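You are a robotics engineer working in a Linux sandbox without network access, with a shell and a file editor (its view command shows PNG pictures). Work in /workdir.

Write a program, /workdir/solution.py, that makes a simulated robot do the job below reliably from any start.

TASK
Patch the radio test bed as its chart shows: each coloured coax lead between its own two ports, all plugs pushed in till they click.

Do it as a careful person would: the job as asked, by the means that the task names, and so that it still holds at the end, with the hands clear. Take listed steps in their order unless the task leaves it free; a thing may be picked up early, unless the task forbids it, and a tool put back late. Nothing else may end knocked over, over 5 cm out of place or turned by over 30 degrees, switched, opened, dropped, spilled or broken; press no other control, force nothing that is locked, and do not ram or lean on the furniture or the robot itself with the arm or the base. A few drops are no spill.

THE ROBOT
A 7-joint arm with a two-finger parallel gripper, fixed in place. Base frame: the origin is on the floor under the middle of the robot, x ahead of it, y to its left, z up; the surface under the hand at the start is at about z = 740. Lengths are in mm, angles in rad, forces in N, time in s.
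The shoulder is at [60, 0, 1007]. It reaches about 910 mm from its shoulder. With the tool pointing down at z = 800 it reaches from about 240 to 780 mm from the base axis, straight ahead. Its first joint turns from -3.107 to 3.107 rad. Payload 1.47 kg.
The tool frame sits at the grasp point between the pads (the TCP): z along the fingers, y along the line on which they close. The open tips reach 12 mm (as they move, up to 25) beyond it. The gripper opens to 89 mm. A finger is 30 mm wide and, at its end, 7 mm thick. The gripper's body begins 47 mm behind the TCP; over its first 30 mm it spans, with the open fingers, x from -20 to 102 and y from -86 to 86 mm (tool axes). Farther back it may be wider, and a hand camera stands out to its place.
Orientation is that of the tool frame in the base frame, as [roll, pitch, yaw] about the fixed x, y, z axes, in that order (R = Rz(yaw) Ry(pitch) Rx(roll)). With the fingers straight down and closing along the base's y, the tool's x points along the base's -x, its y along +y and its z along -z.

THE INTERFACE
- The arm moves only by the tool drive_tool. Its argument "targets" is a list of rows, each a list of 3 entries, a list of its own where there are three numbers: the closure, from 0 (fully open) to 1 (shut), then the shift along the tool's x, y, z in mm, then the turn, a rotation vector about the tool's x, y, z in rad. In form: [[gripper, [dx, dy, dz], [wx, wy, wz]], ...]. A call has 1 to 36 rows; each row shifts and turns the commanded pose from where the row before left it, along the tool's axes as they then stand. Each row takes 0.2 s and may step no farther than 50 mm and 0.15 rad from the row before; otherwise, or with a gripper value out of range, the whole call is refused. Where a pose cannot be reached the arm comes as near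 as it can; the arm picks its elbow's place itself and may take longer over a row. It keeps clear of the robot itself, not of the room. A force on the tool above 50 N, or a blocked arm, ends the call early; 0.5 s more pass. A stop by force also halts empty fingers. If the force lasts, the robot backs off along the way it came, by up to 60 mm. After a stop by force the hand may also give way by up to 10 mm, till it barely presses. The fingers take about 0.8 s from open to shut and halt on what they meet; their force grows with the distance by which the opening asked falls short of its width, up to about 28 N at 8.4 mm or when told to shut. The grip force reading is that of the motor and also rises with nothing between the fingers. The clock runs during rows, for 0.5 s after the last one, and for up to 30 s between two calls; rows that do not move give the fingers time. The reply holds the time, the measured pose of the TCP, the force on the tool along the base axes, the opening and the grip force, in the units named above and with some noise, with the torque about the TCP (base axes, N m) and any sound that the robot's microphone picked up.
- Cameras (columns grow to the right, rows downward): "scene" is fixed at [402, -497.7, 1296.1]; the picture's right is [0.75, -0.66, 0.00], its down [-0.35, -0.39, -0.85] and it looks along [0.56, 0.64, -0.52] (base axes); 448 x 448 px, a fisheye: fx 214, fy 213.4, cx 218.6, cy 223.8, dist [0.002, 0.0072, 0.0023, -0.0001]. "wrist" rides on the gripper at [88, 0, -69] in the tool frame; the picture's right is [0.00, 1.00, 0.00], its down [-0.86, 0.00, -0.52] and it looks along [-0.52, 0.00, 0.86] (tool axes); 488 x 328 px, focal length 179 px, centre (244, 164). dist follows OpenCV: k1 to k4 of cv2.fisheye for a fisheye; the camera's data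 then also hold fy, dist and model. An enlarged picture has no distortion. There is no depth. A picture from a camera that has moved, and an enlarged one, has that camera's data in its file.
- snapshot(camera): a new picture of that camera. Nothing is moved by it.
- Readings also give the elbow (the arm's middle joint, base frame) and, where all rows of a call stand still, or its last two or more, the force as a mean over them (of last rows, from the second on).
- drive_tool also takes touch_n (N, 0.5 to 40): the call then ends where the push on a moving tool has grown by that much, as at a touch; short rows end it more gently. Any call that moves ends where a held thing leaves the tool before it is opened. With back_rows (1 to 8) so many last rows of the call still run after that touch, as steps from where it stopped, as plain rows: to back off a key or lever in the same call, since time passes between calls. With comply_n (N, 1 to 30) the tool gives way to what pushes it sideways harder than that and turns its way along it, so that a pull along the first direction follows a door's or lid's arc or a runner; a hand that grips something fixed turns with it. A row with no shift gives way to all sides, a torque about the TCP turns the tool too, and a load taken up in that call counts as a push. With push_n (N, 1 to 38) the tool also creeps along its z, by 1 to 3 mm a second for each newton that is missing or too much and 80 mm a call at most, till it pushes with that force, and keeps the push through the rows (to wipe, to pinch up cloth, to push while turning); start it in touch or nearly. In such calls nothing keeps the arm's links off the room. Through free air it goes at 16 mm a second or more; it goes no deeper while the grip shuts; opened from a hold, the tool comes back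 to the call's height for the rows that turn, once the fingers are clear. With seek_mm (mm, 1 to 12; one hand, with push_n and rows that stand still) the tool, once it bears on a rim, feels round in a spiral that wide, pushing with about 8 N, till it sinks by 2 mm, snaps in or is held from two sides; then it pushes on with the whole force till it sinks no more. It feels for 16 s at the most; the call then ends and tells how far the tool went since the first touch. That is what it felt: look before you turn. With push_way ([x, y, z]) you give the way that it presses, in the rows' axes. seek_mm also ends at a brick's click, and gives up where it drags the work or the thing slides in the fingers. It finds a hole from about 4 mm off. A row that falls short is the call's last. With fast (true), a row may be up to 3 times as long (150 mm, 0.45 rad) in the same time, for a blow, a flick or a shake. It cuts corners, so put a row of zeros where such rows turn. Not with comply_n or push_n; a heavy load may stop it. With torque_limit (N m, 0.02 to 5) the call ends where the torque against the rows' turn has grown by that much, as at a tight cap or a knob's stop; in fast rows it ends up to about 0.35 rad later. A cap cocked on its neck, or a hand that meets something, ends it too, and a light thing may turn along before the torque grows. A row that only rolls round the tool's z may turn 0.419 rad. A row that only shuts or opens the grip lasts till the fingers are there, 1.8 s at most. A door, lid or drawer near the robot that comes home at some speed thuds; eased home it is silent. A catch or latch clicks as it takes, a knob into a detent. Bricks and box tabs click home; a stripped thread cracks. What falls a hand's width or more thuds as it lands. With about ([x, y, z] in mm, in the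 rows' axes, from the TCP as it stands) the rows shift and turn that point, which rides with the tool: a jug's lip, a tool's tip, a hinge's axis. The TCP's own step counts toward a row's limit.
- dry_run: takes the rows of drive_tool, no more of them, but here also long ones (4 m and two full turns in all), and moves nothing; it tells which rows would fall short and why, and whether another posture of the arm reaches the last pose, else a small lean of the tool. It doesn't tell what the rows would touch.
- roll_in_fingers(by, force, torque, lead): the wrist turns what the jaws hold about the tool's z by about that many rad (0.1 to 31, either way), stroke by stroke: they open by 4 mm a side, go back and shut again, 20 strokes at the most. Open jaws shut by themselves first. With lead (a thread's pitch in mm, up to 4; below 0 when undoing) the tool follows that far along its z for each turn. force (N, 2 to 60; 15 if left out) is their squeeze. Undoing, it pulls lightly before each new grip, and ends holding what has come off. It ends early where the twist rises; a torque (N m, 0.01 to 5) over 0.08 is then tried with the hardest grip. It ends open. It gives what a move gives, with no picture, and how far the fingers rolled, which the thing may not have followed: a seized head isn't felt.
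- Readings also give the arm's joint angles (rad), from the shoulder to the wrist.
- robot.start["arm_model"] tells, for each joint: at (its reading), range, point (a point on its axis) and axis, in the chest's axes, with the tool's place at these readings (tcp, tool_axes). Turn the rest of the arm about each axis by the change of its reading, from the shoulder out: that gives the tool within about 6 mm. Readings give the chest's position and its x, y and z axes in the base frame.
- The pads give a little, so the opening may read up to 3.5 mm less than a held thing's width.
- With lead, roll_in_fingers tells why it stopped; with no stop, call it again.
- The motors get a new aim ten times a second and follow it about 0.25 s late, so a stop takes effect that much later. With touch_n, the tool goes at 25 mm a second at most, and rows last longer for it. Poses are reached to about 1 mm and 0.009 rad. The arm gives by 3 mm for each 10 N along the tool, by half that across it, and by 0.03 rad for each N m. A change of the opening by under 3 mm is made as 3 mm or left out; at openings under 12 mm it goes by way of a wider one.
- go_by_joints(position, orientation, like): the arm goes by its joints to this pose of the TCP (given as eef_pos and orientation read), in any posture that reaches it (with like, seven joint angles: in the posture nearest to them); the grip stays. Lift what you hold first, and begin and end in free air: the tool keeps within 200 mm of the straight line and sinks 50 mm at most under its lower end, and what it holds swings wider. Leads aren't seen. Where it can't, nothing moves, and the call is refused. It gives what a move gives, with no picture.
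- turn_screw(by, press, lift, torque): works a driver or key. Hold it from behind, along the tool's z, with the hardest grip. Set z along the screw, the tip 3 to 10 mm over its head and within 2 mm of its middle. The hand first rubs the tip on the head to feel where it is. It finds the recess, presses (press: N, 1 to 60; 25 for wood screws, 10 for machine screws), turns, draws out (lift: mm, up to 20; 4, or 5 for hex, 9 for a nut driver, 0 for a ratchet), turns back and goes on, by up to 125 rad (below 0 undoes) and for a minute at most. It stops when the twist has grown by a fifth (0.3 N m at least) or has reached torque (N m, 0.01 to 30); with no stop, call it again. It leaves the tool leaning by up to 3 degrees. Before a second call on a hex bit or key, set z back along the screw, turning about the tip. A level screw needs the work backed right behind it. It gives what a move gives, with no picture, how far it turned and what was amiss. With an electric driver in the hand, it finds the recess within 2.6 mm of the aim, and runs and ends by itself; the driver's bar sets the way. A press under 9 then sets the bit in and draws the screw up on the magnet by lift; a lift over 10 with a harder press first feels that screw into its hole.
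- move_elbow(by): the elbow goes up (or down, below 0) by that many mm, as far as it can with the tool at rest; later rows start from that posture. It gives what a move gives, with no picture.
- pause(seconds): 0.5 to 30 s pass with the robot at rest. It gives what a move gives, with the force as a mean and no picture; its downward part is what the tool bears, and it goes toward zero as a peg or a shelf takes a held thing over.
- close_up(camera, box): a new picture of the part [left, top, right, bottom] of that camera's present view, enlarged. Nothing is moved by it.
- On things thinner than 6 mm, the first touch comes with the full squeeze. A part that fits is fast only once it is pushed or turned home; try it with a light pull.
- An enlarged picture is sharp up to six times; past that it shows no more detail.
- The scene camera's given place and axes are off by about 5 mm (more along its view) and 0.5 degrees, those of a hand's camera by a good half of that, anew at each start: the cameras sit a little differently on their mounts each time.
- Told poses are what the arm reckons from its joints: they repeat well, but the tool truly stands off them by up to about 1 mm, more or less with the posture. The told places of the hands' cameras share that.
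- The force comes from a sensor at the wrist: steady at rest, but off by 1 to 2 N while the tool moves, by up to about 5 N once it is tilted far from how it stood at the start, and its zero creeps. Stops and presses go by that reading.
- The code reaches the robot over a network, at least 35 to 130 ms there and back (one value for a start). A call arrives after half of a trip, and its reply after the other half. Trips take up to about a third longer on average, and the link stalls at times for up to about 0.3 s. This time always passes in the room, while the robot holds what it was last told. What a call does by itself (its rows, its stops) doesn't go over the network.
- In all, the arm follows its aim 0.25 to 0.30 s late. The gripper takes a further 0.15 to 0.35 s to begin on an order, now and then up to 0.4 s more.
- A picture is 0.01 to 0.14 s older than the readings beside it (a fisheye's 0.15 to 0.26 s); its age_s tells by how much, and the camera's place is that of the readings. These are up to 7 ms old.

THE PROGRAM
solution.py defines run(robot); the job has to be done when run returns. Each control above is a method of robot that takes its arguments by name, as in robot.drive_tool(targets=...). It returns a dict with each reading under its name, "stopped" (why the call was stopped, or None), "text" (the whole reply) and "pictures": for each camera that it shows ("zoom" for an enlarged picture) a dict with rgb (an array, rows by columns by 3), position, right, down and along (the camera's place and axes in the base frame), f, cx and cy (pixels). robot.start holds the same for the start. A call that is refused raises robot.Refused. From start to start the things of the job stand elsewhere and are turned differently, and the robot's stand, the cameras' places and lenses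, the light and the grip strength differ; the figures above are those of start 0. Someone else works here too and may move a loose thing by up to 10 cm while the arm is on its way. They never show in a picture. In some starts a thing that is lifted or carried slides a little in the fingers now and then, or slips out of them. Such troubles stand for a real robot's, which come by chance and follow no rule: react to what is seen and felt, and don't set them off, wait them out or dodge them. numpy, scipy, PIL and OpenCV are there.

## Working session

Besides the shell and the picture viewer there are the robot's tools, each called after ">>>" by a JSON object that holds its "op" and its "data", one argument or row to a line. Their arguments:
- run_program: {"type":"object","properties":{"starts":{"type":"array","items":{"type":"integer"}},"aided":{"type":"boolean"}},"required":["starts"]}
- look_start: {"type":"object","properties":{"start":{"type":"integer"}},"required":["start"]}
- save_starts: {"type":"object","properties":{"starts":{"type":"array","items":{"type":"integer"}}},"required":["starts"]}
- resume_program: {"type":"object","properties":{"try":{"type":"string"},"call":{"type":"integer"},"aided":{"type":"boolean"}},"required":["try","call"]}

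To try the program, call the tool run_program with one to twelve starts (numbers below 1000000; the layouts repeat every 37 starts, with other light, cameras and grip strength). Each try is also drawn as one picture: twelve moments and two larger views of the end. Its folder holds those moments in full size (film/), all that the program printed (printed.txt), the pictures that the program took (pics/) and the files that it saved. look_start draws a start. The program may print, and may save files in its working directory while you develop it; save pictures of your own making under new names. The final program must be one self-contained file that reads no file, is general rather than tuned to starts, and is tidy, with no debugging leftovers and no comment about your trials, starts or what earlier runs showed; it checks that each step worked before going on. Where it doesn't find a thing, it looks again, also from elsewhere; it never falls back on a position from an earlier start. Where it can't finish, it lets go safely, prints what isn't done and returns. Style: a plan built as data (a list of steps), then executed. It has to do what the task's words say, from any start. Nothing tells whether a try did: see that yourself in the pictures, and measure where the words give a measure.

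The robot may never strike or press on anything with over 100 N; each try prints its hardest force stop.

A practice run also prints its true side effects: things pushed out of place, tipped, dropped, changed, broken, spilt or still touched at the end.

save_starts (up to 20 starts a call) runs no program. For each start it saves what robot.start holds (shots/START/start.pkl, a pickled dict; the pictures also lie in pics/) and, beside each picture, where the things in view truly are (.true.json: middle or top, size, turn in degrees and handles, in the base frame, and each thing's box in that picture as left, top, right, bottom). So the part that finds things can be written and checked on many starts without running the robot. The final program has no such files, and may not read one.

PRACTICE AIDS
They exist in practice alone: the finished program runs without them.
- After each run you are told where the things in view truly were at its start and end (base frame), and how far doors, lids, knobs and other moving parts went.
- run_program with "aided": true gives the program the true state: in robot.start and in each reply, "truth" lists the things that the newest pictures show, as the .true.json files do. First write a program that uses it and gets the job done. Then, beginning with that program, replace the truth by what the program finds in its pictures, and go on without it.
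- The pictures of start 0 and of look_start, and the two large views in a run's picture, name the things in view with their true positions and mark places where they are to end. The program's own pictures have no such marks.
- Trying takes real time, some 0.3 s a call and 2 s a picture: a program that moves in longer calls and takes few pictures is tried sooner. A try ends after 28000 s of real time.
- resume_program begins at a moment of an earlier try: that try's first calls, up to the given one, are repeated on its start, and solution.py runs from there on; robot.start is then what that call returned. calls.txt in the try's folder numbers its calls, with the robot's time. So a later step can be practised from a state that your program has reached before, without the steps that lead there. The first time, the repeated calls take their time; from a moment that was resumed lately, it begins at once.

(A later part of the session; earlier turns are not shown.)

```bash
cd /workdir && cat src/d_job.py
```

```text
# ---------------------------------------------------------------- the job

@dataclass
class Row:
    """Three ports side by side, with the lettering on the top above them to know their place by."""
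    box: str
    middle: np.ndarray
    heading: float
    lettering: np.ndarray = field(repr=False)


@dataclass
class Port:
    name: str
    colour: str
    row: int
    side: float
    plugged: bool = False
    tries: int = 0


@dataclass
class Grip:
    """How a plug sits between the fingers: their tilt, and how far over its underside they end."""
    tilt: float
    lift: float = FINGER_LIFT

    @property
    def depth(self):
        """From the TCP down to the fingers' lowest corner."""
        return FINGER_TIP * np.cos(self.tilt) + FINGER_HALF * abs(np.sin(self.tilt))

    def offset(self, heading):
        """From the plug's middle to the TCP; the fingers end short of the collar."""
        front = FINGER_TIP * np.sin(self.tilt) + FINGER_HALF * np.cos(self.tilt)
        return (9 + 6 * max(self.tilt, 0) - front) * ahead(heading) + (self.depth + self.lift - BODY_RADIUS) * UP

    def pose(self, plug):
        return plug.middle + self.offset(plug.heading), tool_frame(plug.heading, self.tilt)

    def held(self, pos, rot):
        heading = heading_of(np.cross(UP, rot[:, 1]))
        return Plug("", pos - self.offset(heading), heading)


class Job:
    """What is known of the test bed, and the steps that a plan is made of."""

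    def __init__(self, robot):
        self.arm = Arm(robot)
        self.eye = Eye(robot, self.arm)
        self.bench = NOMINAL_BENCH
        self.boxes, self.rows, self.ports = {}, {}, []
        self.moved = set()       # instruments that have to be measured anew
        self.taken_from = None   # the tool's pose where what it holds was taken

    @property
    def top(self):
        return self.bench + BOX_HEIGHT

    @property
    def clear_height(self):
        """TCP height at which the fingers pass over everything in front of the chart."""
        return self.top + FINGER_TIP + 17

    def go(self, pos, rot):
        self.arm.travel(pos, rot, self.clear_height)

    def look_from(self, point, tilt):
        arm = self.arm
        (pos,), rot = self.eye.pose([point], tilt)
        high = pos[2] > self.bench + 200
        if not (high and arm.twisted() and arm.pos[2] > self.bench + 200 and arm.unwind(pos, rot)):
            self.go(pos, rot)
        if high and arm.twisted():
            arm.unwind(pos, rot)

    def towards_robot(self, point, distance):
        return point - distance * ahead(self.arm.azimuth(point))

    def wide_view(self):
        view = self.eye.take()
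        view.rgb = view.rgb[:FREE_ROWS]
        return view

    # ------------------------------------------------------------ getting to know the bench

    def find_instruments(self):
        """From high up, find the blue receiver, then the instruments that stand in line to its left."""
        arm, first = self.arm, self.arm.azimuth(self.arm.pos)
        arm.set_gap(GRASP_GAP)
        for bearing in (first / 2, first / 2 + 0.6, first / 2 - 0.6, first, first / 2 - 1.2):
            target = at_height(arm.shoulder + 620 * ahead(bearing), self.top)
            for _ in range(4):
                self.look_from(self.towards_robot(target, 230) + 470 * UP, 0.55)
                view = self.eye.balance(self.wide_view())
                found, near, within = {}, target, 650
                for name in reversed(INSTRUMENTS):
                    box = find_box(view, name, arm.shoulder, near, within)
                    if box is None:
                        break
                    found[name] = box
                    near, within = box.middle + BOX_SPACING * leftward(box.heading), 175
                if not found:
                    break
                middle = found["emulator"].middle if "emulator" in found else near
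                if len(found) == len(INSTRUMENTS) and flat_distance(middle, target) < 150:
                    self.boxes = found
                    return
                target = middle if flat_distance(middle, target) > 60 else near
        raise Setback("the three instruments were not found")

    def gauge_bench(self):
        """Over a bare spot, find the camera's seat from the finger tips and the bench's height by touch."""
        arm, box = self.arm, self.boxes["emulator"]
        middle = at_height(box.middle - 230 * ahead(box.heading), self.bench)
        self.look_from(middle + 440 * UP, 0.35)
        flat = Map(self.eye.tiles(place(lattice([-150, 150], [-320, 320]), middle, box.heading), 2),
                   middle, box.heading, (150, 320), 2.0)
        bare = cv2.morphologyEx(bench_mask(flat.rgb).astype(np.uint8), cv2.MORPH_CLOSE, np.ones((2, 2)))
        room = cv2.distanceTransform(np.pad(bare, 1), cv2.DIST_L2, 5)[1:-1, 1:-1] * flat.mm
        for index in np.argsort(-room, axis=None)[:4000]:
            spot = flat.point(np.unravel_index(index, room.shape)[::-1])
            rot = tool_frame(arm.azimuth(spot))
            if arm.reaches(spot + FINGER_TIP * UP, rot) and min(b.clearance(spot) for b in self.boxes.values()) > 75:
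                break
        else:
            raise Setback("no bare spot on the bench")
        self.go(spot + (FINGER_TIP + 35) * UP, rot)
        self.calibrate()
        if not arm.touch(-65 * UP):
            raise Setback("the bench is not where it was expected")
        self.bench = arm.pos[2] - FINGER_TIP
        self.note('bench', self.bench, self.eye.seat - self.eye.told_seat)
        arm.move(at_height(arm.pos, self.clear_height))

    def calibrate(self):
        arm, eye = self.arm, self.eye
        arm.set_gap(32)
        half = arm.gap / 2 + FINGER_THICK
        tips = np.array([[FINGER_HALF, -half, FINGER_TIP], [FINGER_HALF, half, FINGER_TIP]])
        view = eye.frame(arm.pos + (tips * [1, 1.6, 1]) @ arm.rot.T)
        rays = View(None, None, eye.axes, view.f, view.centre).rays(finger_corners(view))
        depth = 2 * half / (rays[1, 1] - rays[0, 1])
        seat = (tips - depth * rays).mean(0)
        if np.linalg.norm(seat - eye.told_seat) > 16:
            raise Setback("the finger tips are not where they should be in the picture")
        eye.seat = seat
        arm.set_gap(GRASP_GAP)

    def measure_ports(self, name):
        """Look at an instrument from above, then at each row of its ports from close by."""
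        box = self.boxes[name]
        front = at_height(box.middle - BOX_DEPTH / 2 * ahead(box.heading), self.top)
        self.look_from(self.towards_robot(front, 20) + 370 * UP, 0.35)
        box, rows = find_box(self.wide_view(), name, self.arm.shoulder, box.middle, 130), []
        if box is None:
            raise Setback(f"the {name} is not where it was seen")
        for side in INSTRUMENTS[name][1]:
            guess = at_height(place([-BOX_DEPTH / 2, side], box.middle, box.heading), self.bench + PORT_HEIGHT)
            rows.append(self.measure_row(name, guess, box.heading))
            heading = rows[0].heading if len(rows) == 1 else heading_of(np.cross(rows[0].middle - rows[1].middle, UP))
            box = Box(name, at_height(place([BOX_DEPTH / 2, -side], rows[-1].middle, heading), self.top), heading)
        self.boxes[name] = box
        first = ROW_OWNERS.index(name)
        self.rows.update(enumerate(rows, first))
        self.moved.discard(name)

    def measure_row(self, name, middle, heading):
        for attempt, (back, height) in enumerate([(62, 185), (80, 170), (50, 140)]):
            eye_point = middle - back * ahead(heading) + height * UP
            (near, over), rot = self.eye.pose([eye_point, eye_point + (back + 10) * ahead(heading)], 0.3)
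            self.go(near, rot)
            span = place(lattice([-20, 20], [-85, 85]), middle, heading)
            found, turned, quality = fit_rings(self.eye.frame(span), middle, heading, 18 + 10 * attempt, 0.16 + 0.08 * attempt)
            span = place(lattice([-5, 5], [-62, 62]), found, turned)
            found, turned, quality = fit_rings(self.eye.frame(span), found, turned, 2, 0.04)
            self.note(name, found, turned, quality)
            if quality > 0.6:
                self.arm.move(over, settle=2)
                patch = place([LETTERING_BACK, 0], at_height(found, self.top), turned)
                view = self.eye.frame(place(LETTERING_HALF * lattice([-1.1, 1.1], [-1.1, 1.1]), patch, turned))
                return Row(name, found, turned, Map([view], patch, turned, LETTERING_HALF, 0.5).rgb.mean(2))
        raise Setback(f"the ports of the {name} were not found")

    def read_chart(self):
        box = self.boxes["emulator"]
        chart = at_height(box.middle + 200 * ahead(box.heading), self.bench + 220)
        for back, height, side in [(370, 220, 0), (330, 140, 0), (400, 260, 90), (400, 260, -90)]:
            point = self.towards_robot(chart, back) + side * leftward(box.heading) + height * UP
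            self.look_from(point, 1.15)
            span = place(lattice([-60, 60], [-270, 270]), chart, box.heading)
            view = self.eye.frame(np.concatenate([span - 120 * UP, span + 140 * UP]))
            outline = sheet_outline(view)
            upper = np.minimum(outline, [np.inf, np.mean([outline[:, 1].min(), outline[:, 1].max()])])
            wires = read_wires(self.eye.frame(view.position + back * view.rays(upper))) or read_wires(view)
            if wires:
                self.ports = [Port(name, colour, index // 3, PORT_PITCH * (1 - index % 3))
                              for index, (name, colour) in enumerate(zip(PORT_NAMES, wires))]
                return
        raise Setback("the chart could not be read")

    def note(self, *a):
        pass

    # ------------------------------------------------------------ looking for plugs

    def seat_of(self, port):
        """The pose of a plug that is home in a port."""
        row = self.rows[port.row]
        return Plug(port.colour, place([-COLLAR_FRONT, port.side], row.middle, row.heading), row.heading)

    def seated(self):
        return [self.seat_of(port) for port in self.ports if port.plugged]

    def mate(self, port):
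        return next(other for other in self.ports if other.colour == port.colour and other is not port)

    def lead_map(self, views, middle, heading, half, mm):
        screens = [box.hull(3) for box in self.boxes.values()] + [plug.hull(3) for plug in self.seated()]
        return LeadMap(views, at_height(middle, self.bench + BODY_RADIUS), heading, half, mm, screens)

    def survey(self, middle):
        """Map the leads round a point from high above."""
        self.look_from(at_height(middle, self.bench + 590), 0.15)
        heading = self.arm.azimuth(middle)
        below = at_height(self.eye.outlook().position, self.bench)
        views = self.eye.tiles(place(lattice([-200, 200], [-380, 380]), below, heading), 3.7)
        return self.lead_map(views, below, heading, (250, 460), 1.0)

    def survey_spots(self, port):
        """Where to look for a port's lead, the likeliest place first."""
        ends = [self.rows[port.row], self.rows[self.mate(port).row]]
        heading = heading_of(ahead(ends[0].heading) + ahead(ends[1].heading))
        offsets = [(-130, 0), (-190, 170), (-190, -170), (-30, 220), (-30, -220), (-280, 0), (-140, 480), (-140, -480)]
        return place(offsets, (ends[0].middle + ends[1].middle) / 2, heading)

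    def face_distance(self, plug):
        return min(float(box.clearance(plug.middle)) for box in self.boxes.values())

    def order_ports(self):
        """The empty ports in the order of their leads: those on top first, else those nearest the instruments."""
        empty = [port for port in self.ports if not port.plugged]
        spots = {frozenset([port.row, self.mate(port).row]): self.survey_spots(port)[0] for port in empty}
        maps = [self.survey(spot) for spot in spots.values()]
        distance, covers, order = {}, {}, []
        for colour in {port.colour for port in empty}:
            seen = [(plug, flat) for flat in maps for plug in flat.plugs(colour)[:2]]
            distance[colour] = min([self.face_distance(plug) for plug, _ in seen] + [400.0])
            covers[colour] = {other for plug, flat in seen for other in flat.lying_over(plug)}
        self.note('covers', {k: v for k, v in covers.items() if v})
        while distance:
            order.append(min(distance, key=lambda colour: (len(covers[colour] & distance.keys()), distance[colour])))
            del distance[order[-1]]
        self.note('order', order)
        return sorted(empty, key=lambda port: order.index(port.colour))

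    def find_plug(self, port):
        """The loose plug that goes into a port, and the map that shows it best."""
        mate, found = self.mate(port), []
        wanted = 1 if mate.plugged else 2
        for spot in self.survey_spots(port):
            flat = self.survey(spot)
            found += [(plug, flat) for plug in flat.plugs(port.colour)
                      if all(flat_distance(plug.middle, other.middle) > 18 for other, _ in found)]
            if len(found) >= wanted:
                break
        if not found:
            raise Setback(f"no loose {port.colour} plug was found")
        way = self.seat_of(port).middle - self.seat_of(mate).middle
        return max(found[:wanted], key=lambda match: match[0].middle @ way)

    def close_look(self, plug):
        """Measure a plug anew from straight above; gives it and the map round it."""
        above = at_height(plug.middle, self.bench + 215)
        for tilt in TILTS:
            rot = tool_frame(plug.heading, tilt)
            if self.arm.reaches(above - rot @ self.eye.seat, rot):
                self.go(above - rot @ self.eye.seat, rot)
                break
        else:
            self.look_from(above + 40 * UP, 0.3)
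        view = self.eye.frame(place(lattice([-50, 38], [-50, 50]), plug.middle, plug.heading))
        flat = self.lead_map([view], plug.middle, plug.heading, (70, 70), 0.5)
        for seen in flat.plugs(plug.colour):
            if flat_distance(seen.middle, plug.middle) < 18:
                return seen, flat
        raise Setback(f"the {plug.colour} plug is no longer where it was seen")

    # ------------------------------------------------------------ taking and leaving a plug

    def hand_fits(self, pose, grip, margin=4.0):
        """Whether the hand, let down to the bench there, stays off the instruments and the seated plugs."""
        pos, lean = grip.pose(pose)[0], np.tan(grip.tilt)
        fingers = lattice(np.linspace(-16 - 25 * lean, 16 + 25 * lean, 5), np.linspace(-1, 1, 7) * FINGERS_HALF)
        knuckles = lattice(np.linspace(-8 - 70 * lean, 8 - 45 * lean, 4), np.linspace(-1, 1, 17) * KNUCKLES_HALF)
        fingers, knuckles = place(fingers, pos, pose.heading), place(knuckles, pos, pose.heading)
        return (all(min(box.clearance(fingers).min(), box.clearance(knuckles).min()) > margin for box in self.boxes.values())
                and all(np.linalg.norm((fingers - plug.at(along))[:, :2], axis=1).min() > BODY_RADIUS + margin
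                        for plug in self.seated() for along in (-28, -14, 0, 14)))

    def choose_grip(self, pose, goal=None, margin=4.0):
        """The least tilted grip with which the hand gets to a pose on the bench, and on to a goal; or None."""
        for grip in map(Grip, TILTS):
            places = [grip.pose(end) for end in (pose, goal) if end]
            if all(self.arm.reaches(at_height(pos, z), rot) for pos, rot in places for z in (pos[2], self.clear_height)) \
                    and self.hand_fits(pose, grip, margin):
                return grip
        return None

    def pinch(self, pose, grip, width):
        """Let the open fingers down till they touch and shut them just above, on something of that width."""
        arm, (pos, rot), floor = self.arm, grip.pose(pose), self.bench + grip.depth
        self.go(at_height(pos, self.clear_height), rot)
        arm.trim(at_height(pos, self.clear_height), rot)
        if not arm.touch((floor - 4 - arm.pos[2]) * UP):
            raise Setback("the fingers did not reach the bench")
        self.note('touch', arm.pos[2] - floor, arm.pos - pos)
        if arm.pos[2] > floor + 2 * CABLE_RADIUS + 1.3:
            raise Setback("the fingers came down on something")
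        on_bench = arm.pos[2] < floor + 1.5
        floor = arm.pos[2] if on_bench else floor
        arm.shift((FINGER_LIFT + 0.8 if on_bench else 1.3) * UP)
        arm.set_gap(0)
        self.note('pinched', arm.gap, arm.pos[2] - floor)
        if abs(arm.gap - width) > 1.8:
            raise Setback(f"the fingers did not close on the {pose.colour} lead")
        self.taken_from = arm.pos, arm.rot
        return replace(grip, lift=arm.pos[2] - floor)

    def let_go(self):
        self.arm.set_gap(GRASP_GAP)
        self.taken_from = None
        if self.arm.pos[2] < self.clear_height:
            self.arm.move(at_height(self.arm.pos, self.clear_height), step=20, settle=0)

    def put_back(self):
        """After a setback: lay what is held where it was taken, and raise the open hand."""
        if self.taken_from and self.arm.gap > CABLE_RADIUS:
            pos, rot = self.taken_from
            self.go(at_height(pos, self.clear_height), rot)
            self.arm.move(pos, rot, step=10, settle=0, touch_n=4)
        self.let_go()

    def draw_free(self, port, plug, flat, error):
        """Take a plug that is hard to get at by its cable and lay it where there is room."""
        arm, cable, others = self.arm, flat.trace(plug, 200), flat.others(plug.colour)
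        unfit = (~bench_mask(flat.rgb) & (flat.labels < 0)).astype(np.float32)
        seat, anchor = self.seat_of(port), self.seat_of(self.mate(port))
        tether = max(TETHER, flat_distance(plug.middle, anchor.middle)) if self.mate(port).plugged else np.inf

        def room_at(spot):
            return (flat.area(others, spot, (-32, 30), (0, 27)) < 5 and flat.area(unfit, spot, (-30, 30), (0, 20)) < 300
                    and flat_distance(spot.middle, anchor.middle) <= tether
                    and all(self.choose_grip(replace(spot, middle=spot.at(along)), seat, 12.0) for along in (0, 15)))

        moves = lattice([30 + 15 * port.tries, 65, 90, 130], np.arange(-2.5, 2.6, 0.5), [-0.5, 0, 0.5])
        moves = moves[np.argsort(moves[:, 0] * (1 + 0.45 * np.abs(moves[:, 1])) + 40 * np.abs(moves[:, 2]))]
        for before, hold, after in zip(cable[::3], cable[4::3], cable[10::3]):
            hold = replace(hold, heading=heading_of(before.middle - after.middle))
            if abs(wrap(before.heading - after.heading)) > 0.8 or flat.area(others, hold, (-24, 13), (0, 21)) > 8 \
                    or not self.choose_grip(hold, margin=6.0):
                continue
            arm_length = [(plug.middle - hold.middle) @ axis for axis in (ahead(hold.heading), leftward(hold.heading))]
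            for length, way, turn in moves:
                goal = replace(hold, middle=hold.middle - length * ahead(hold.heading + way), heading=hold.heading + turn)
                grip = self.choose_grip(hold, goal, 6.0)
                if grip and self.hand_fits(goal, grip, 6.0) and room_at(Plug(plug.colour, goal.at(*arm_length), plug.heading + turn)):
                    self.note('draw', np.linalg.norm(arm_length), length, way, turn, grip)
                    grip = self.pinch(replace(hold, middle=hold.middle + error), grip, 2 * CABLE_RADIUS)
                    pos, rot = grip.pose(replace(goal, middle=goal.middle + error))
                    if arm.follow([(arm.pos + 13 * UP, arm.rot), (pos + 13 * UP, rot)], step=5, settle=0, touch_n=5):
                        arm.move(pos + 2 * UP, rot, step=5, settle=0, touch_n=3)
                    self.let_go()
                    return True
        return False

    def take_plug(self, port):
        """Find and grasp the plug for a port, first drawing it free if need be."""
        for draws in range(3):
            rough, wide = self.find_plug(port)
            plug, flat = self.close_look(rough)
            grip, crossed, crowded = self.choose_grip(plug, self.seat_of(port)), flat.crossed(plug), flat.crowded(plug)
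            self.note(port.name, plug.colour, plug.middle, plug.heading, grip, 'crossed' * crossed, 'crowded' * crowded)
            if grip and not crossed and not crowded:
                break
            if draws == 2 or not self.draw_free(port, rough, wide, plug.middle - rough.middle):
                if grip is None or port.tries < crossed + crowded:
                    raise Setback(f"the {port.colour} plug cannot be taken where it lies")
                break
        return self.pinch(plug, grip, 2 * BODY_RADIUS)

    def held_marks(self, grip):
        """Where the camera sees the ends of the held plug, along the line on which it should lie."""
        plug = grip.held(self.arm.pos, self.arm.rot)
        marks = fit_held(self.eye.frame(plug.hull(6)), plug)
        self.note('held', marks)
        return marks

    # ------------------------------------------------------------ plugging in

    def before_port(self, port, grip, stand_off):
        seat = self.seat_of(port)
        return grip.pose(replace(seat, middle=seat.at(COLLAR_FRONT - TIP - stand_off)))

    def carry(self, port, grip):
        """Take the held plug along the front of the instruments to just over its port."""
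        arm, axis = self.arm, ahead(self.rows[port.row].heading)
        goal, rot = self.before_port(port, grip, STAND_OFF)
        arm.move(at_height(arm.pos, self.clear_height), step=25, settle=0)
        self.note('lifted', arm.force)
        behind = (arm.pos - goal) @ axis
        if behind > 15:
            arm.move(arm.pos - behind * axis, step=25, settle=0)
        self.go(at_height(goal, self.clear_height), rot)
        self.note('carried', arm.force, arm.gap)
        if arm.gap < BODY_RADIUS * 1.5:
            raise Setback(f"the {port.colour} plug slipped out of the fingers")

    def check_row(self, port):
        """Correct a row's place by the lettering above it, now under the camera."""
        row, mm, slack = self.rows[port.row], 0.5, 8.0
        patch = place([LETTERING_BACK, 0], at_height(row.middle, self.top), row.heading)
        half = np.array([LETTERING_HALF[0], 36.0])
        side = float(np.clip(port.side, half[1] - LETTERING_HALF[1], LETTERING_HALF[1] - half[1]))
        middle = place([0, side], patch, row.heading)
        view = self.eye.frame(place((half + slack) * lattice([-1, 1], [-1, 1]), middle, row.heading))
        first = int(round((side - half[1] + LETTERING_HALF[1]) / mm))
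        known = row.lettering[first:first + int(2 * half[1] / mm) + 1]
        match = cv2.matchTemplate(Map([view], middle, row.heading, half + slack, mm).rgb.mean(2), known, cv2.TM_CCOEFF_NORMED)
        _, quality, _, peak = cv2.minMaxLoc(cv2.resize(match, None, fx=5, fy=5, interpolation=cv2.INTER_CUBIC))
        offset = (np.array(peak) - 2) / 5 * mm - slack
        self.note('lettering', quality, offset)
        if quality < 0.75:
            self.moved.add(row.box)
            raise Setback(f"the {row.box} is not where it was measured")
        row.middle = place(offset, row.middle, row.heading)

    def clicked(self):
        return "snap" in self.arm.heard or "click" in self.arm.heard

    def push_home(self, axis):
        """Push the held plug on in short steps, easing off side loads, till it clicks."""
        arm = self.arm
        free, start, load = arm.force, arm.pos, np.zeros(3)
        for _ in range(16):
            side_load = load - (load @ axis) * axis
            arm.shift(3.0 * axis + np.clip(0.22 * side_load, -1.2, 1.2))
            load = arm.force - free
            self.note('push', (arm.pos - start) @ axis, -load @ axis, load @ np.cross(UP, axis), load[2], arm.heard)
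            if self.clicked() or arm.stopped or -load @ axis > PUSH_LIMIT:
                break
        clicked = self.clicked()
        arm.relax(free)
        return clicked

    def feel_home(self, axis):
        """Feel round for the hole and push the held plug in."""
        arm, free = self.arm, self.arm.force
        arm.drive(arm.rest(6), push_n=36, push_way=(arm.rot.T @ axis).tolist(), seek_mm=6)
        arm.aim, clicked = arm.pos, self.clicked()
        self.note('seek', arm.heard, arm.stopped, arm.force - free)
        arm.relax(free)
        return clicked

    def insert(self, port, grip):
        arm, axis = self.arm, ahead(self.rows[port.row].heading)
        self.check_row(port)
        self.held_marks(grip)
        if not arm.move(*self.before_port(port, grip, STAND_OFF), step=10, settle=0, touch_n=6):
            raise Setback(f"the plug met something on its way down to {port.name}")
        arm.move(*self.before_port(port, grip, 3.0), settle=2)
        self.note('aim error', arm.rot.T @ (arm.pos - self.before_port(port, grip, 3.0)[0]))
        port.plugged = self.push_home(axis) or self.feel_home(axis)
        self.note('depth', (arm.pos - grip.pose(self.seat_of(port))[0]) @ axis, arm.force)
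        if not port.plugged:
            arm.move(arm.pos - 20 * axis, step=5)
            raise Setback(f"the {port.colour} plug did not click into {port.name}")

    def connect(self, port):
        for name in sorted(self.moved):
            self.measure_ports(name)
        grip = self.take_plug(port)
        self.held_marks(grip)
        self.carry(port, grip)
        self.insert(port, grip)
        self.let_go()

    # ------------------------------------------------------------ finishing

    def inspect(self, index):
        """See that each port of a row holds its own colour, pushed home."""
        row = self.rows[index]
        middle = row.middle - 25 * ahead(row.heading)
        self.look_from(middle - 15 * ahead(row.heading) + 190 * UP, 0.3)
        view = self.eye.frame(place(lattice([-35, 30], [-65, 65]), middle, row.heading))
        flat = LeadMap([view], middle, row.heading, (45, 70), 0.5)
        for port in self.ports:
            if port.row == index:
                proud = flat.stands_out(self.seat_of(port))
                self.note('inspect', port.name, proud)

    def park(self):
        self.look_from(self.towards_robot(self.boxes["emulator"].middle, 230) + 380 * UP, 0.3)
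```

```bash
cd /workdir && cat src/e_plan.py src/z_dev.py src/b_find.py; cat sm.py dv.py sv.py t6.py; ls runs
```

```text
# ---------------------------------------------------------------- the plan

@dataclass
class Step:
    """One of the job's actions with its arguments; a step that may wait is retried after later ones."""
    action: str
    arguments: tuple = ()
    may_wait: bool = False
    tries: int = 0


def survey_plan():
    return [Step("find_instruments"), Step("gauge_bench"),
            *[Step("measure_ports", (name,)) for name in INSTRUMENTS], Step("read_chart")]


def patch_plan(ports):
    return [Step("connect", (port,), may_wait=True) for port in ports]


def inspection_plan():
    return [Step("inspect", (index,)) for index in range(len(ROW_OWNERS))]


def execute(job, plan):
    while plan:
        step = plan.pop(0)
        try:
            getattr(job, step.action)(*step.arguments)
        except Setback as setback:
            job.note('SETBACK', setback)
            job.put_back()
            step.tries += 1
            if step.may_wait:
                step.arguments[0].tries += 1
            if step.tries < (4 if step.may_wait else 2):
                plan.insert(step.tries * step.may_wait, step)
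            elif not step.may_wait:
                raise


def run(robot):
    job = Job(robot)
    execute(job, survey_plan())
    execute(job, patch_plan(job.order_ports()))
    execute(job, inspection_plan())
    job.park()
    print([p.name for p in job.ports if not p.plugged])


# ==== DEV ====
import pickle, sys, time, traceback
LOG = []
_take = Eye.take
def _logged(self, box=None):
    v = _take(self, box)
    names = [f.name for f in traceback.extract_stack()[:-1]][-4:]
    LOG.append(dict(position=v.position, axes=v.axes, f=v.f, centre=v.centre, gain=self.gain.copy(), pos=self.arm.pos.copy(),
                    rot=self.arm.rot.copy(), gap=self.arm.gap, tag='/'.join(names), seat=self.seat.copy(), eaxes=self.axes))
    return v
Eye.take = _logged
_read = Arm.read
def _read2(self, reply):
    _read(self, reply); self.clock = reply['clock']
    TRACE.append((reply['clock'], sys._getframe(3).f_code.co_name if sys._getframe(2).f_back else '', self.pos.round(1).tolist(), self.joints.round(2).tolist(), self.force.round(1).tolist(), self.gap, self.heard, self.stopped, len(LOG)))
TRACE = []
Arm.read = _read2
def fmt(x):
    if isinstance(x, (np.ndarray, list, tuple)) and len(x) and isinstance(x[0], (float, np.floating)): return str(np.round(x, 2).tolist())
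    if isinstance(x, (float, np.floating)): return '%.3f' % x
    return str(x)
OUT = []
def note(*a):
    OUT.append('[%d t%.0f] ' % (len(LOG), TRACE[-1][0]) + ' '.join(map(fmt, a)))
Job.note = lambda self, *a: note(*a)
_run = run
def run(robot):
    t = time.time()
    try:
        _run(robot)
    except Exception:
        note(traceback.format_exc()); print(traceback.format_exc()[-600:])
    finally:
        note('real time', time.time() - t)
        pickle.dump(dict(log=LOG, trace=TRACE, job={k: v for k, v in vars(JOB[0]).items() if k not in ('arm', 'eye')} and str({k: v for k, v in vars(JOB[0]).items() if k not in ('arm', 'eye')})), open('log.pkl', 'wb'))
        open('notes.txt', 'w').write('\n'.join(OUT) + '\n')
JOB = []
_init = Job.__init__
def _init2(self, robot):
    JOB.append(self); _init(self, robot)
Job.__init__ = _init2


# ---------------------------------------------------------------- finding the equipment

def bench_colour(rgb):
    """The bench's colour as this camera shows it: the commonest warm tone."""
    pixels = rgb.reshape(-1, 3)[::3] + 1.0
    warmth = np.log(pixels[:, 0] / pixels[:, 2])
    tint = np.log(pixels[:, 1] / np.sqrt(pixels[:, 0] * pixels[:, 2]))
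    weight = pixels.sum(1) * np.clip(warmth + 0.1, 0, 0.4) * (np.abs(tint - 0.1) < 0.15)
    counts, edges = np.histogram(warmth, np.arange(-0.1, 0.9, 0.02), weights=weight)
    peak = edges[np.argmax(np.convolve(counts, [1, 2, 3, 2, 1], "same"))] + 0.01
    return np.median(pixels[(np.abs(warmth - peak) < 0.04) & (weight > 0)], axis=0)


def finger_corners(view):
    """The outer corners of the two finger tips in a picture of them over the bench."""
    bright = cv2.GaussianBlur(view.rgb.max(2), (0, 0), 0.8)
    level = (np.percentile(bright[-40:], 8) + np.median(bright[:60])) / 2
    _, parts = cv2.connectedComponents((bright < level).astype(np.uint8))
    middle, corners = bright.shape[1] // 2, []
    for side, columns in ((-1, slice(0, middle)), (1, slice(middle, None))):
        bottom = parts[-1, columns]
        if not bottom.any():
            raise Setback("a finger is not in the picture")
        finger = parts == np.bincount(bottom[bottom > 0]).argmax()
        top = int(np.argmax(finger.sum(1) > 8))
        rows = np.arange(top + 6, min(top + 40, len(finger)))
        edge = [side * np.max(side * np.nonzero(finger[row])[0]) + side * 0.5 for row in rows]
        line = np.polyfit(rows, edge, 1)
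        if top < 3 or np.std(edge - np.polyval(line, rows)) > 0.8:
            raise Setback("a finger's outline is not clear")
        inner = (np.polyval(line, top) - side * np.arange(6, 16)).astype(int)
        row = np.mean(np.argmax(finger[:, inner], axis=0)) - 0.5
        corners.append([np.polyval(line, row), row])
    return np.array(corners)


@dataclass
class Box:
    """An instrument: the middle of its top and the heading in which plugs go into it."""
    name: str
    middle: np.ndarray
    heading: float

    @property
    def half(self):
        return np.array([BOX_DEPTH, INSTRUMENTS[self.name][0]]) / 2

    def hull(self, margin=0.0):
        corners = place((self.half + margin) * lattice([-1, 1], [-1, 1]), self.middle, self.heading)
        return np.concatenate([corners + margin * UP, corners - BOX_HEIGHT * UP])

    def clearance(self, points):
        """Level distance of points from the box; below zero inside it."""
        offset = np.asarray(points) - self.middle
        out = np.abs(np.stack([offset @ ahead(self.heading), offset @ leftward(self.heading)], -1)) - self.half
        return np.linalg.norm(np.maximum(out, 0), axis=-1) + np.minimum(out.max(-1), 0)


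def find_box(view, name, shoulder, near, within):
    """The best match for an instrument's top within a distance of a point, or None."""
    mm, width, bench = 4.0, INSTRUMENTS[name][0], bench_mask(view.rgb)
    if bench.mean() < 0.05:
        return None
    hue, saturation, value = hsv(view.rgb / np.median(hsv(view.rgb)[2][bench]))
    tone = {"transmitter": (saturation < 0.135) & (value > 1.06),
            "emulator": (saturation < 0.3) & (value > 0.25) & (value < 1.06) & (view.rgb[..., 2] > 0.96 * view.rgb[..., 0]),
            "receiver": (saturation > 0.35) & (hue > 190) & (hue < 235)}[name]
    masks = replace(view, rgb=np.dstack([tone, bench, np.ones_like(tone)]).astype(np.float32))
    best, best_score = None, 0.45
    for heading in heading_of(near - shoulder) + np.radians(np.arange(-72, 73, 4)):
        flat = Map([masks], near, heading, [within + 240] * 2, mm)

        def total(depth, breadth, forward=0.0):
            size = (int(depth / mm) | 1, int(breadth / mm) | 1)
            sums = cv2.boxFilter(flat.rgb, -1, size, normalize=False, borderType=cv2.BORDER_CONSTANT)
            return np.roll(sums, -int(forward / mm), axis=1) * mm * mm

        inside, front = total(BOX_DEPTH, width), total(60, width, -BOX_DEPTH / 2 - 55)
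        border = total(BOX_DEPTH + 40, width + 40) - inside
        score = inside[..., 0] / (BOX_DEPTH * width) - 0.8 * border[..., 0] / (border[..., 2] + 1)
        offset, outward = flat.points() - near, (flat.points() - shoulder)[..., :2]
        distance = np.hypot(offset[..., 0], offset[..., 1])
        score *= (distance <= within) & (front[..., 1] > 0.55 * front[..., 2] + 500)
        score *= outward @ ahead(heading)[:2] > 0.55 * np.linalg.norm(outward, axis=-1)
        row, column = np.unravel_index(np.argmax(score), score.shape)
        if score[row, column] > best_score:
            best, best_score = Box(name, flat.point([column, row]), float(heading)), score[row, column]
    return best


def fit_rings(view, middle, heading, reach, turn):
    """Fit a row of three gold port rings near a guess: its middle, heading and how well it fits."""
    gold = goldness(view.rgb).astype(np.float32)
    angles = np.radians(np.arange(-30, 211, 20))

    def ring_points(radius):
        rim = np.column_stack([radius * np.cos(angles), radius * np.sin(angles)])
        return np.concatenate([rim + [offset, 0] for offset in (-PORT_PITCH, 0, PORT_PITCH)])

    def scores(poses, image, inner, outer):
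        total = 0.0
        for sign, radius in ((1, inner), (-1, outer)):
            side, height = ring_points(radius).T
            turned = heading + poses[:, 2:]
            points = place(poses[:, :2], middle, heading)[:, None] + np.stack(
                [-np.sin(turned) * side, np.cos(turned) * side, height + 0 * turned], -1)
            total = total + sign * sample(image, view.project(points)).mean(1)
        return total

    soft = cv2.GaussianBlur(gold, (0, 0), 1.5)
    poses = lattice(np.arange(-reach, reach + 1, 2.0), np.arange(-reach, reach + 1, 3.0),
                    np.arange(-turn, turn + 0.01, 0.04))
    coarse = np.concatenate([scores(part, soft, 6.5, 13.0) for part in np.array_split(poses, len(poses) // 4000 + 1)])
    pose = poses[np.argmax(coarse)]
    for step in (0.8, 0.3, 0.1):
        poses = pose + lattice(*[np.arange(-4, 5)] * 3) * [step, step, step / 60]
        pose = poses[np.argmax(scores(poses, soft, RING_RADIUS - 1.3, RING_RADIUS + 1.3))]
    return place(pose[:2], middle, heading), heading + pose[2], float(scores(pose[None], gold, 7.0, 12.5)[0])


def sheet_outline(view):
    """The outline of the largest white sheet in a picture."""
    _, saturation, value = hsv(view.rgb)
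    white = (saturation < 0.16) & (value > 0.72 * np.percentile(value, 93))
    white = cv2.morphologyEx(white.astype(np.uint8), cv2.MORPH_CLOSE, np.ones((7, 7)))
    white = cv2.morphologyEx(white, cv2.MORPH_OPEN, np.ones((3, 3)))
    outlines, _ = cv2.findContours(white, cv2.RETR_EXTERNAL, cv2.CHAIN_APPROX_SIMPLE)
    if not outlines:
        raise Setback("no chart in view")
    return cv2.convexHull(max(outlines, key=cv2.contourArea))[:, 0]


def read_wires(view):
    """The wire colour at each of the twelve ports in the chart's diagram, left to right, or None.

    Just below the drawn ports a level line crosses twelve wires, each colour twice."""
    hue, saturation, _ = hsv(view.rgb)
    saturation = saturation * cv2.fillConvexPoly(np.zeros(hue.shape, np.uint8), sheet_outline(view), 1)
    columns, votes = np.arange(hue.shape[1]), Counter()
    for slope, row in lattice(np.arange(-0.2, 0.21, 0.02), np.arange(len(hue))):
        rows = np.clip(np.round(row + slope * (columns - len(columns) / 2)).astype(int), 0, len(hue) - 1)
        runs = np.flatnonzero(np.diff(np.r_[0, saturation[rows, columns] > 0.27, 0])).reshape(-1, 2)
        if len(runs) == len(PORT_NAMES) and np.diff(runs).max() < len(columns) / 35:
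            cores = [a + np.argmax(saturation[rows[a:b], columns[a:b]]) for a, b in runs]
            wires = tuple(colour for tint in hue[rows[cores], cores]
                          for colour, (low, high) in HUES.items() if low <= tint < high)
            if all(wires.count(colour) == 2 for colour in COLOURS):
                votes[wires] += 1
    wires, count = (votes.most_common(1) or [(None, 0)])[0]
    return wires if count >= max(6, 0.7 * sum(votes.values())) else None
import sys,glob,re,numpy as np
# compact summary of runs
for d in sorted(glob.glob(f'/workdir/runs/{int(sys.argv[1]):03d}_start{sys.argv[2] if len(sys.argv)>2 else "*"}')):
    N=open(d+'/notes.txt').read().split('\n'); print('==',d[14:],N[-2])
    F=[];side=[];let=[];dep=[];ins=[];tou=[];car=[];pk=0
    for l in N:
        w=l.split('] ',1)[-1].split()
        if not w: continue
        if w[0]=='push':
            pk=max(pk,float(w[2]))
            side.append(abs(float(w[3])))
            if len(w)>5: F.append(round(pk)); pk=0
        elif w[0]=='lettering': let.append(float(w[1])); (float(w[1])<.9 or max(map(abs,eval(''.join(w[2:]))))>1.5) and print('  ',l)
        elif w[0]=='depth': dep.append(round(float(w[1]),1))
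        elif w[0]=='inspect': ins.append(w[-1][:4])
        elif w[0]=='touch': abs(float(w[1]))>1.2 and print('  ',l)
        elif w[0] in('carried','lifted'): np.linalg.norm(eval(l[l.index('[',2):l.rindex(']')+1]))>3 and print('  ',l)
        elif w[0] in ('aim','pinched','real','held') or l.endswith('1.000'): pass
        elif 'Grip(tilt=0.0, lift=1.5)  ' in l and l.endswith('  ') and w[0]!='draw': pass
        else: print('  ',l[:170])
    print('   F',F,'side %.1f'%max(side+[0]),'\n   depth',dep,'\n   inspect',' '.join(ins))
import pickle,glob,os,sys,cv2,numpy as np
from mont import mont
def rd(run,start=None):
    return sorted(glob.glob(f'/workdir/runs/{int(run):03d}_start{"*" if start is None else start}'))[0]
def load(run,start=None):
    import sol_dev as S
    d=rd(run,start); D=pickle.load(open(d+'/log.pkl','rb'))
    fs=sorted([f for f in glob.glob(d+'/pics/*.png') if not os.path.basename(f).startswith('000_')],key=lambda f:int(os.path.basename(f).split('_')[0]))
    class L:
        log=D['log']; trace=D['trace']; job=D['job']; dir=d; extra=D.get('extra')
        def __len__(s): return len(D['log'])
        def __getitem__(s,i):
            m=D['log'][i]; v=S.View((cv2.imread(fs[i])[...,::-1]*m['gain']).astype(np.float32),m['position'],m['axes'],m['f'],m['centre']); v.m=m; return v
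        def tagged(s,t): return [i for i,m in enumerate(D['log']) if t in m['tag']]
    assert len(fs)==len(D['log']),(len(fs),len(D['log']))
    return L()
def bgr(rgb,text=None):
    im=np.clip(rgb,0,255).astype(np.uint8)[...,::-1].copy()
    if text is not None: cv2.putText(im,str(text),(3,16),0,.55,(255,0,255),2)
    return im
if __name__=='__main__':
    L=load(sys.argv[1],sys.argv[2]); idx=eval(sys.argv[5]) if len(sys.argv)>5 else range(len(L))
    mont([bgr(L[i].rgb,i) for i in idx],'v/a.png',int(sys.argv[3]),float(sys.argv[4]))
# show survey maps: python3 sv.py RUN START "[picture counts]" cols scale
from dv import *
from sol_dev import *
def smap(L,n,cls=Map,*a):
    T=[i for i in L.tagged('survey/tiles') if i<n]; p=L.log[T[-1]]['pos']
    V=[L[i] for i in T[-8:] if np.allclose(L.log[i]['pos'],p) and i>T[-1]-8]
    return cls(V,at_height(V[0].position,746.5),heading_of(V[0].position-[60,0,0]),(230,400),1.0,*a)
if __name__=='__main__':
    L=load(sys.argv[1],sys.argv[2])
    mont([bgr(np.rot90(smap(L,n).rgb)[:,::-1],n) for n in eval(sys.argv[3])],'v/a.png',int(sys.argv[4]),float(sys.argv[5]))
from dv import *
from sol_dev import *
import re,time
def held(L,i):
    v=L[i]; m=v.m; N=open(L.dir+'/notes.txt').read()
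    lift=[float(b) for a,b in re.findall(r'\[(\d+) t\d+\] pinched 1\S+ (\S+)',N) if int(a)<=i][-1]
    g=Grip(round(np.arctan2(m['rot'][2,0],-m['rot'][2,2])/.15)*.15,lift); return v,g.held(m['pos'],m['rot'])
def draw(v,p,q,t):
    o=held_outline().mean(1); c,s=np.cos(q[2]),np.sin(q[2])
    P=place(np.c_[q[0]+c*o[:,0]-s*o[:,2],o[:,1]+q[3]],p.middle,p.heading)+(q[1]+s*o[:,0]+c*o[:,2])[:,None]*UP
    im=cv2.resize(bgr(v.rgb*1.2),None,fx=1.5,fy=1.5)
    for x,y in (v.project(P)+.5)*1.5-.5: cv2.circle(im,(int(round(x)),int(round(y))),1,(255,255,0),-1)
    c=int(v.project(p.middle)[0]*1.5); im=im[:420,c-75:c+75].copy(); cv2.putText(im,t,(2,12),0,.42,(255,0,255),1); return im
if __name__=='__main__':
  ims=[]; show=eval(sys.argv[2]) if len(sys.argv)>2 else []
  for run,s in eval(sys.argv[1]):
    L=load(run,s); T=L.tagged('insert/held_'); out=[]
    for i in T:
        v,p=held(L,i); q,c=fit_held(v,p); out.append('%d:%.1f,%.1f,%.0f,z%.1f,q%.2f'%(i,q[0],q[1],np.degrees(q[2]),q[1]+24*np.sin(q[2]),c))
        if (s,i) in show: ims.append(draw(v,p,q,'%d %s'%(s,out[-1])))
    print(s,'  '.join(out))
  if ims: mont(ims,'v/a.png',9,1)
002_start1
004_start0
005_start0
006_start0
007_start0
008_start0
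009_start1
009_start2
009_start21
009_start23
009_start6
009_start7
009_start8
010_start1
010_start2
010_start21
010_start6
010_start7
010_start8
011_start7
012_start7
013_start7
014_start1
014_start2
014_start21
014_start6
015_start1
015_start21
015_start3
015_start4
015_start5
015_start8
```

```bash
cd /workdir && python3 sm.py 15 8; python3 sm.py 15 21; ls runs/015_start8
```

```text
== 015_start8 [242 t597] real time 612.518
   [4 t23] bench 739.600 [2.32, -0.82, -0.21]
   [33 t63] covers {'yellow': {'red', 'orange'}}
   [33 t63] order ['red', 'green', 'purple', 'blue', 'orange', 'yellow']
   [73 t171] carried [0.29, -3.56, -1.19] 12.800
   [94 t200] receiver B green [492.7, -491.89, 746.1] -1.579 None  
   [94 t200] SETBACK the green plug cannot be taken where it lies
   [123 t258] receiver B green [492.82, -492.08, 746.1] -1.579 None  
   [123 t258] SETBACK the green plug cannot be taken where it lies
   [162 t350] receiver B green [493.04, -492.08, 746.1] -1.563 None  
   [162 t350] SETBACK the green plug cannot be taken where it lies
   [211 t482] receiver B green [493.15, -491.45, 746.1] -1.563 None  
   [211 t482] SETBACK the green plug cannot be taken where it lies
   [228 t532] IN 1 yellow [458.78, 49.84, 746.1] 0.034 Grip(tilt=0.0, lift=1.5) crossed crowded
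   [228 t532] draw 83.100 30.000 -2.000 0.000 Grip(tilt=0.0, lift=1.5)
   [236 t567] lifted [1.8, -0.7, -2.6]
   F [13, 15, 11, 16, 15, 13, 15, 13, 10, 15, 20] side 2.4 
   depth [-0.7, -0.1, -0.8, -1.8, 0.9, -0.7, -0.6, -2.2, 0.1, -0.1, -0.1] 
   inspect -1.5 -1.0 0.00 -0.5 -1.0 -0.5 -1.5 -1.0 -1.5 -2.5 None -0.5
== 015_start21 [347 t979] real time 1065.482
   [5 t24] bench 739.800 [3.79, -2.08, -8.28]
   [34 t61] covers {'green': {'yellow'}, 'orange': {'green'}, 'yellow': {'orange'}}
   [34 t61] order ['purple', 'red', 'blue', 'green', 'orange', 'yellow']
   [61 t82] OUT 3 purple [618.74, 298.09, 746.3] 1.714 Grip(tilt=0.3, lift=1.5)  
   [83 t127] receiver A purple [836.34, 116.36, 746.3] 0.186 None  
   [83 t127] draw 74.773 65.000 1.000 0.000 Grip(tilt=0.15, lift=1.5)
   [90 t154] receiver A purple [798.19, 74.71, 746.3] 0.154 Grip(tilt=0.15, lift=1.5)  
   [116 t201] transmitter A red [258.89, 741.29, 746.3] 1.200 None  
   [116 t201] draw 118.870 30.000 -0.500 0.500 Grip(tilt=0.45, lift=1.5)
   [116 t211] SETBACK the fingers did not close on the red lead
   [155 t275] transmitter A red [263.94, 675.71, 746.3] 1.810 None  
   [155 t275] draw 181.372 90.000 0.000 0.500 Grip(tilt=0.45, lift=1.5)
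   [162 t305] transmitter A red [289.68, 586.95, 746.3] 1.290 Grip(tilt=0.15, lift=1.5)  
   [195 t472] seek  None [-6.37, -4.58, 1.76]
   [195 t477] SETBACK the green plug did not click into OUT 1
   [220 t557] lettering 0.013 [-8.2, 6.8]
   [220 t557] SETBACK the emulator is not where it was measured
   [234 t588] OUT 2 orange [437.67, 234.92, 746.3] 1.730 Grip(tilt=0.0, lift=1.5) crossed crowded
   [234 t588] draw 83.623 65.000 0.000 0.500 Grip(tilt=0.0, lift=1.5)
   [241 t618] OUT 2 orange [439.99, 166.93, 746.3] 2.074 Grip(tilt=0.0, lift=1.5) crossed crowded
   [241 t618] draw 110.537 30.000 1.000 -0.500 Grip(tilt=0.0, lift=1.5)
   [248 t647] OUT 2 orange [477.58, 176.39, 746.3] 1.850 Grip(tilt=0.0, lift=1.5) crossed crowded
   [248 t647] SETBACK the orange plug cannot be taken where it lies
   [255 t656] receiver C orange [756.1, 3.51, 746.3] 0.496 Grip(tilt=0.15, lift=1.5)  
   [265 t694] OUT 2 orange [478.36, 177.05, 746.3] 1.794 Grip(tilt=0.0, lift=1.5) crossed 
   [265 t694] draw 125.651 45.000 1.000 0.000 Grip(tilt=0.0, lift=1.5)
   [272 t725] OUT 2 orange [479.29, 171.55, 746.3] 1.856 Grip(tilt=0.0, lift=1.5) crossed crowded
   [272 t725] draw 118.013 45.000 1.500 0.000 Grip(tilt=0.0, lift=1.5)
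   [279 t754] OUT 2 orange [482.12, 189.44, 746.3] 1.770 Grip(tilt=0.0, lift=1.5) crossed crowded
   [279 t754] SETBACK the orange plug cannot be taken where it lies
   [286 t765] OUT 1 green [437.6, 196.64, 746.3] 1.926 Grip(tilt=0.0, lift=1.5) crossed crowded
   [286 t765] draw 56.910 65.000 -0.500 0.000 Grip(tilt=0.0, lift=1.5)
   [293 t795] OUT 1 green [435.9, 130.24, 746.3] 2.050 Grip(tilt=0.0, lift=1.5) crossed crowded
   [293 t795] draw 56.847 90.000 0.000 0.000 Grip(tilt=0.0, lift=1.5)
   [300 t827] OUT 1 green [492.31, 63.09, 746.3] 2.062 Grip(tilt=0.0, lift=1.5) crossed crowded
   [300 t835] touch 14.800 [0.36, 0.9, 13.3]
   [300 t835] SETBACK the fingers came down on something
   [343 t964] SETBACK the green plug is no longer where it was seen
   F [18, 12, 20, 13, 13, 16, 34, 11, 13, 18, 16] side 2.7 
   depth [-0.3, -1.0, -0.3, 0.8, 0.5, 0.7, 20.3, 0.5, -0.6, 0.7, -0.4, -0.3] 
   inspect -1.5 -2.0 -2.0 0.50 -2.5 -2.0 None -2.0 -2.0 -1.5 -3.0 -1.0
calls.txt
film
film.png
log.pkl
notes.txt
pics
printed.txt
solution.py
```

```bash
cd /workdir && python3 sv.py 15 8 "[25,33,93,211]" 2 0.9 && cp v/a.png v/b.png && python3 sv.py 15 21 "[26,34,180,233,285,342]" 2 0.9; cat runs/015_start8/printed.txt | tail -30
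```

```text
['receiver B']
```

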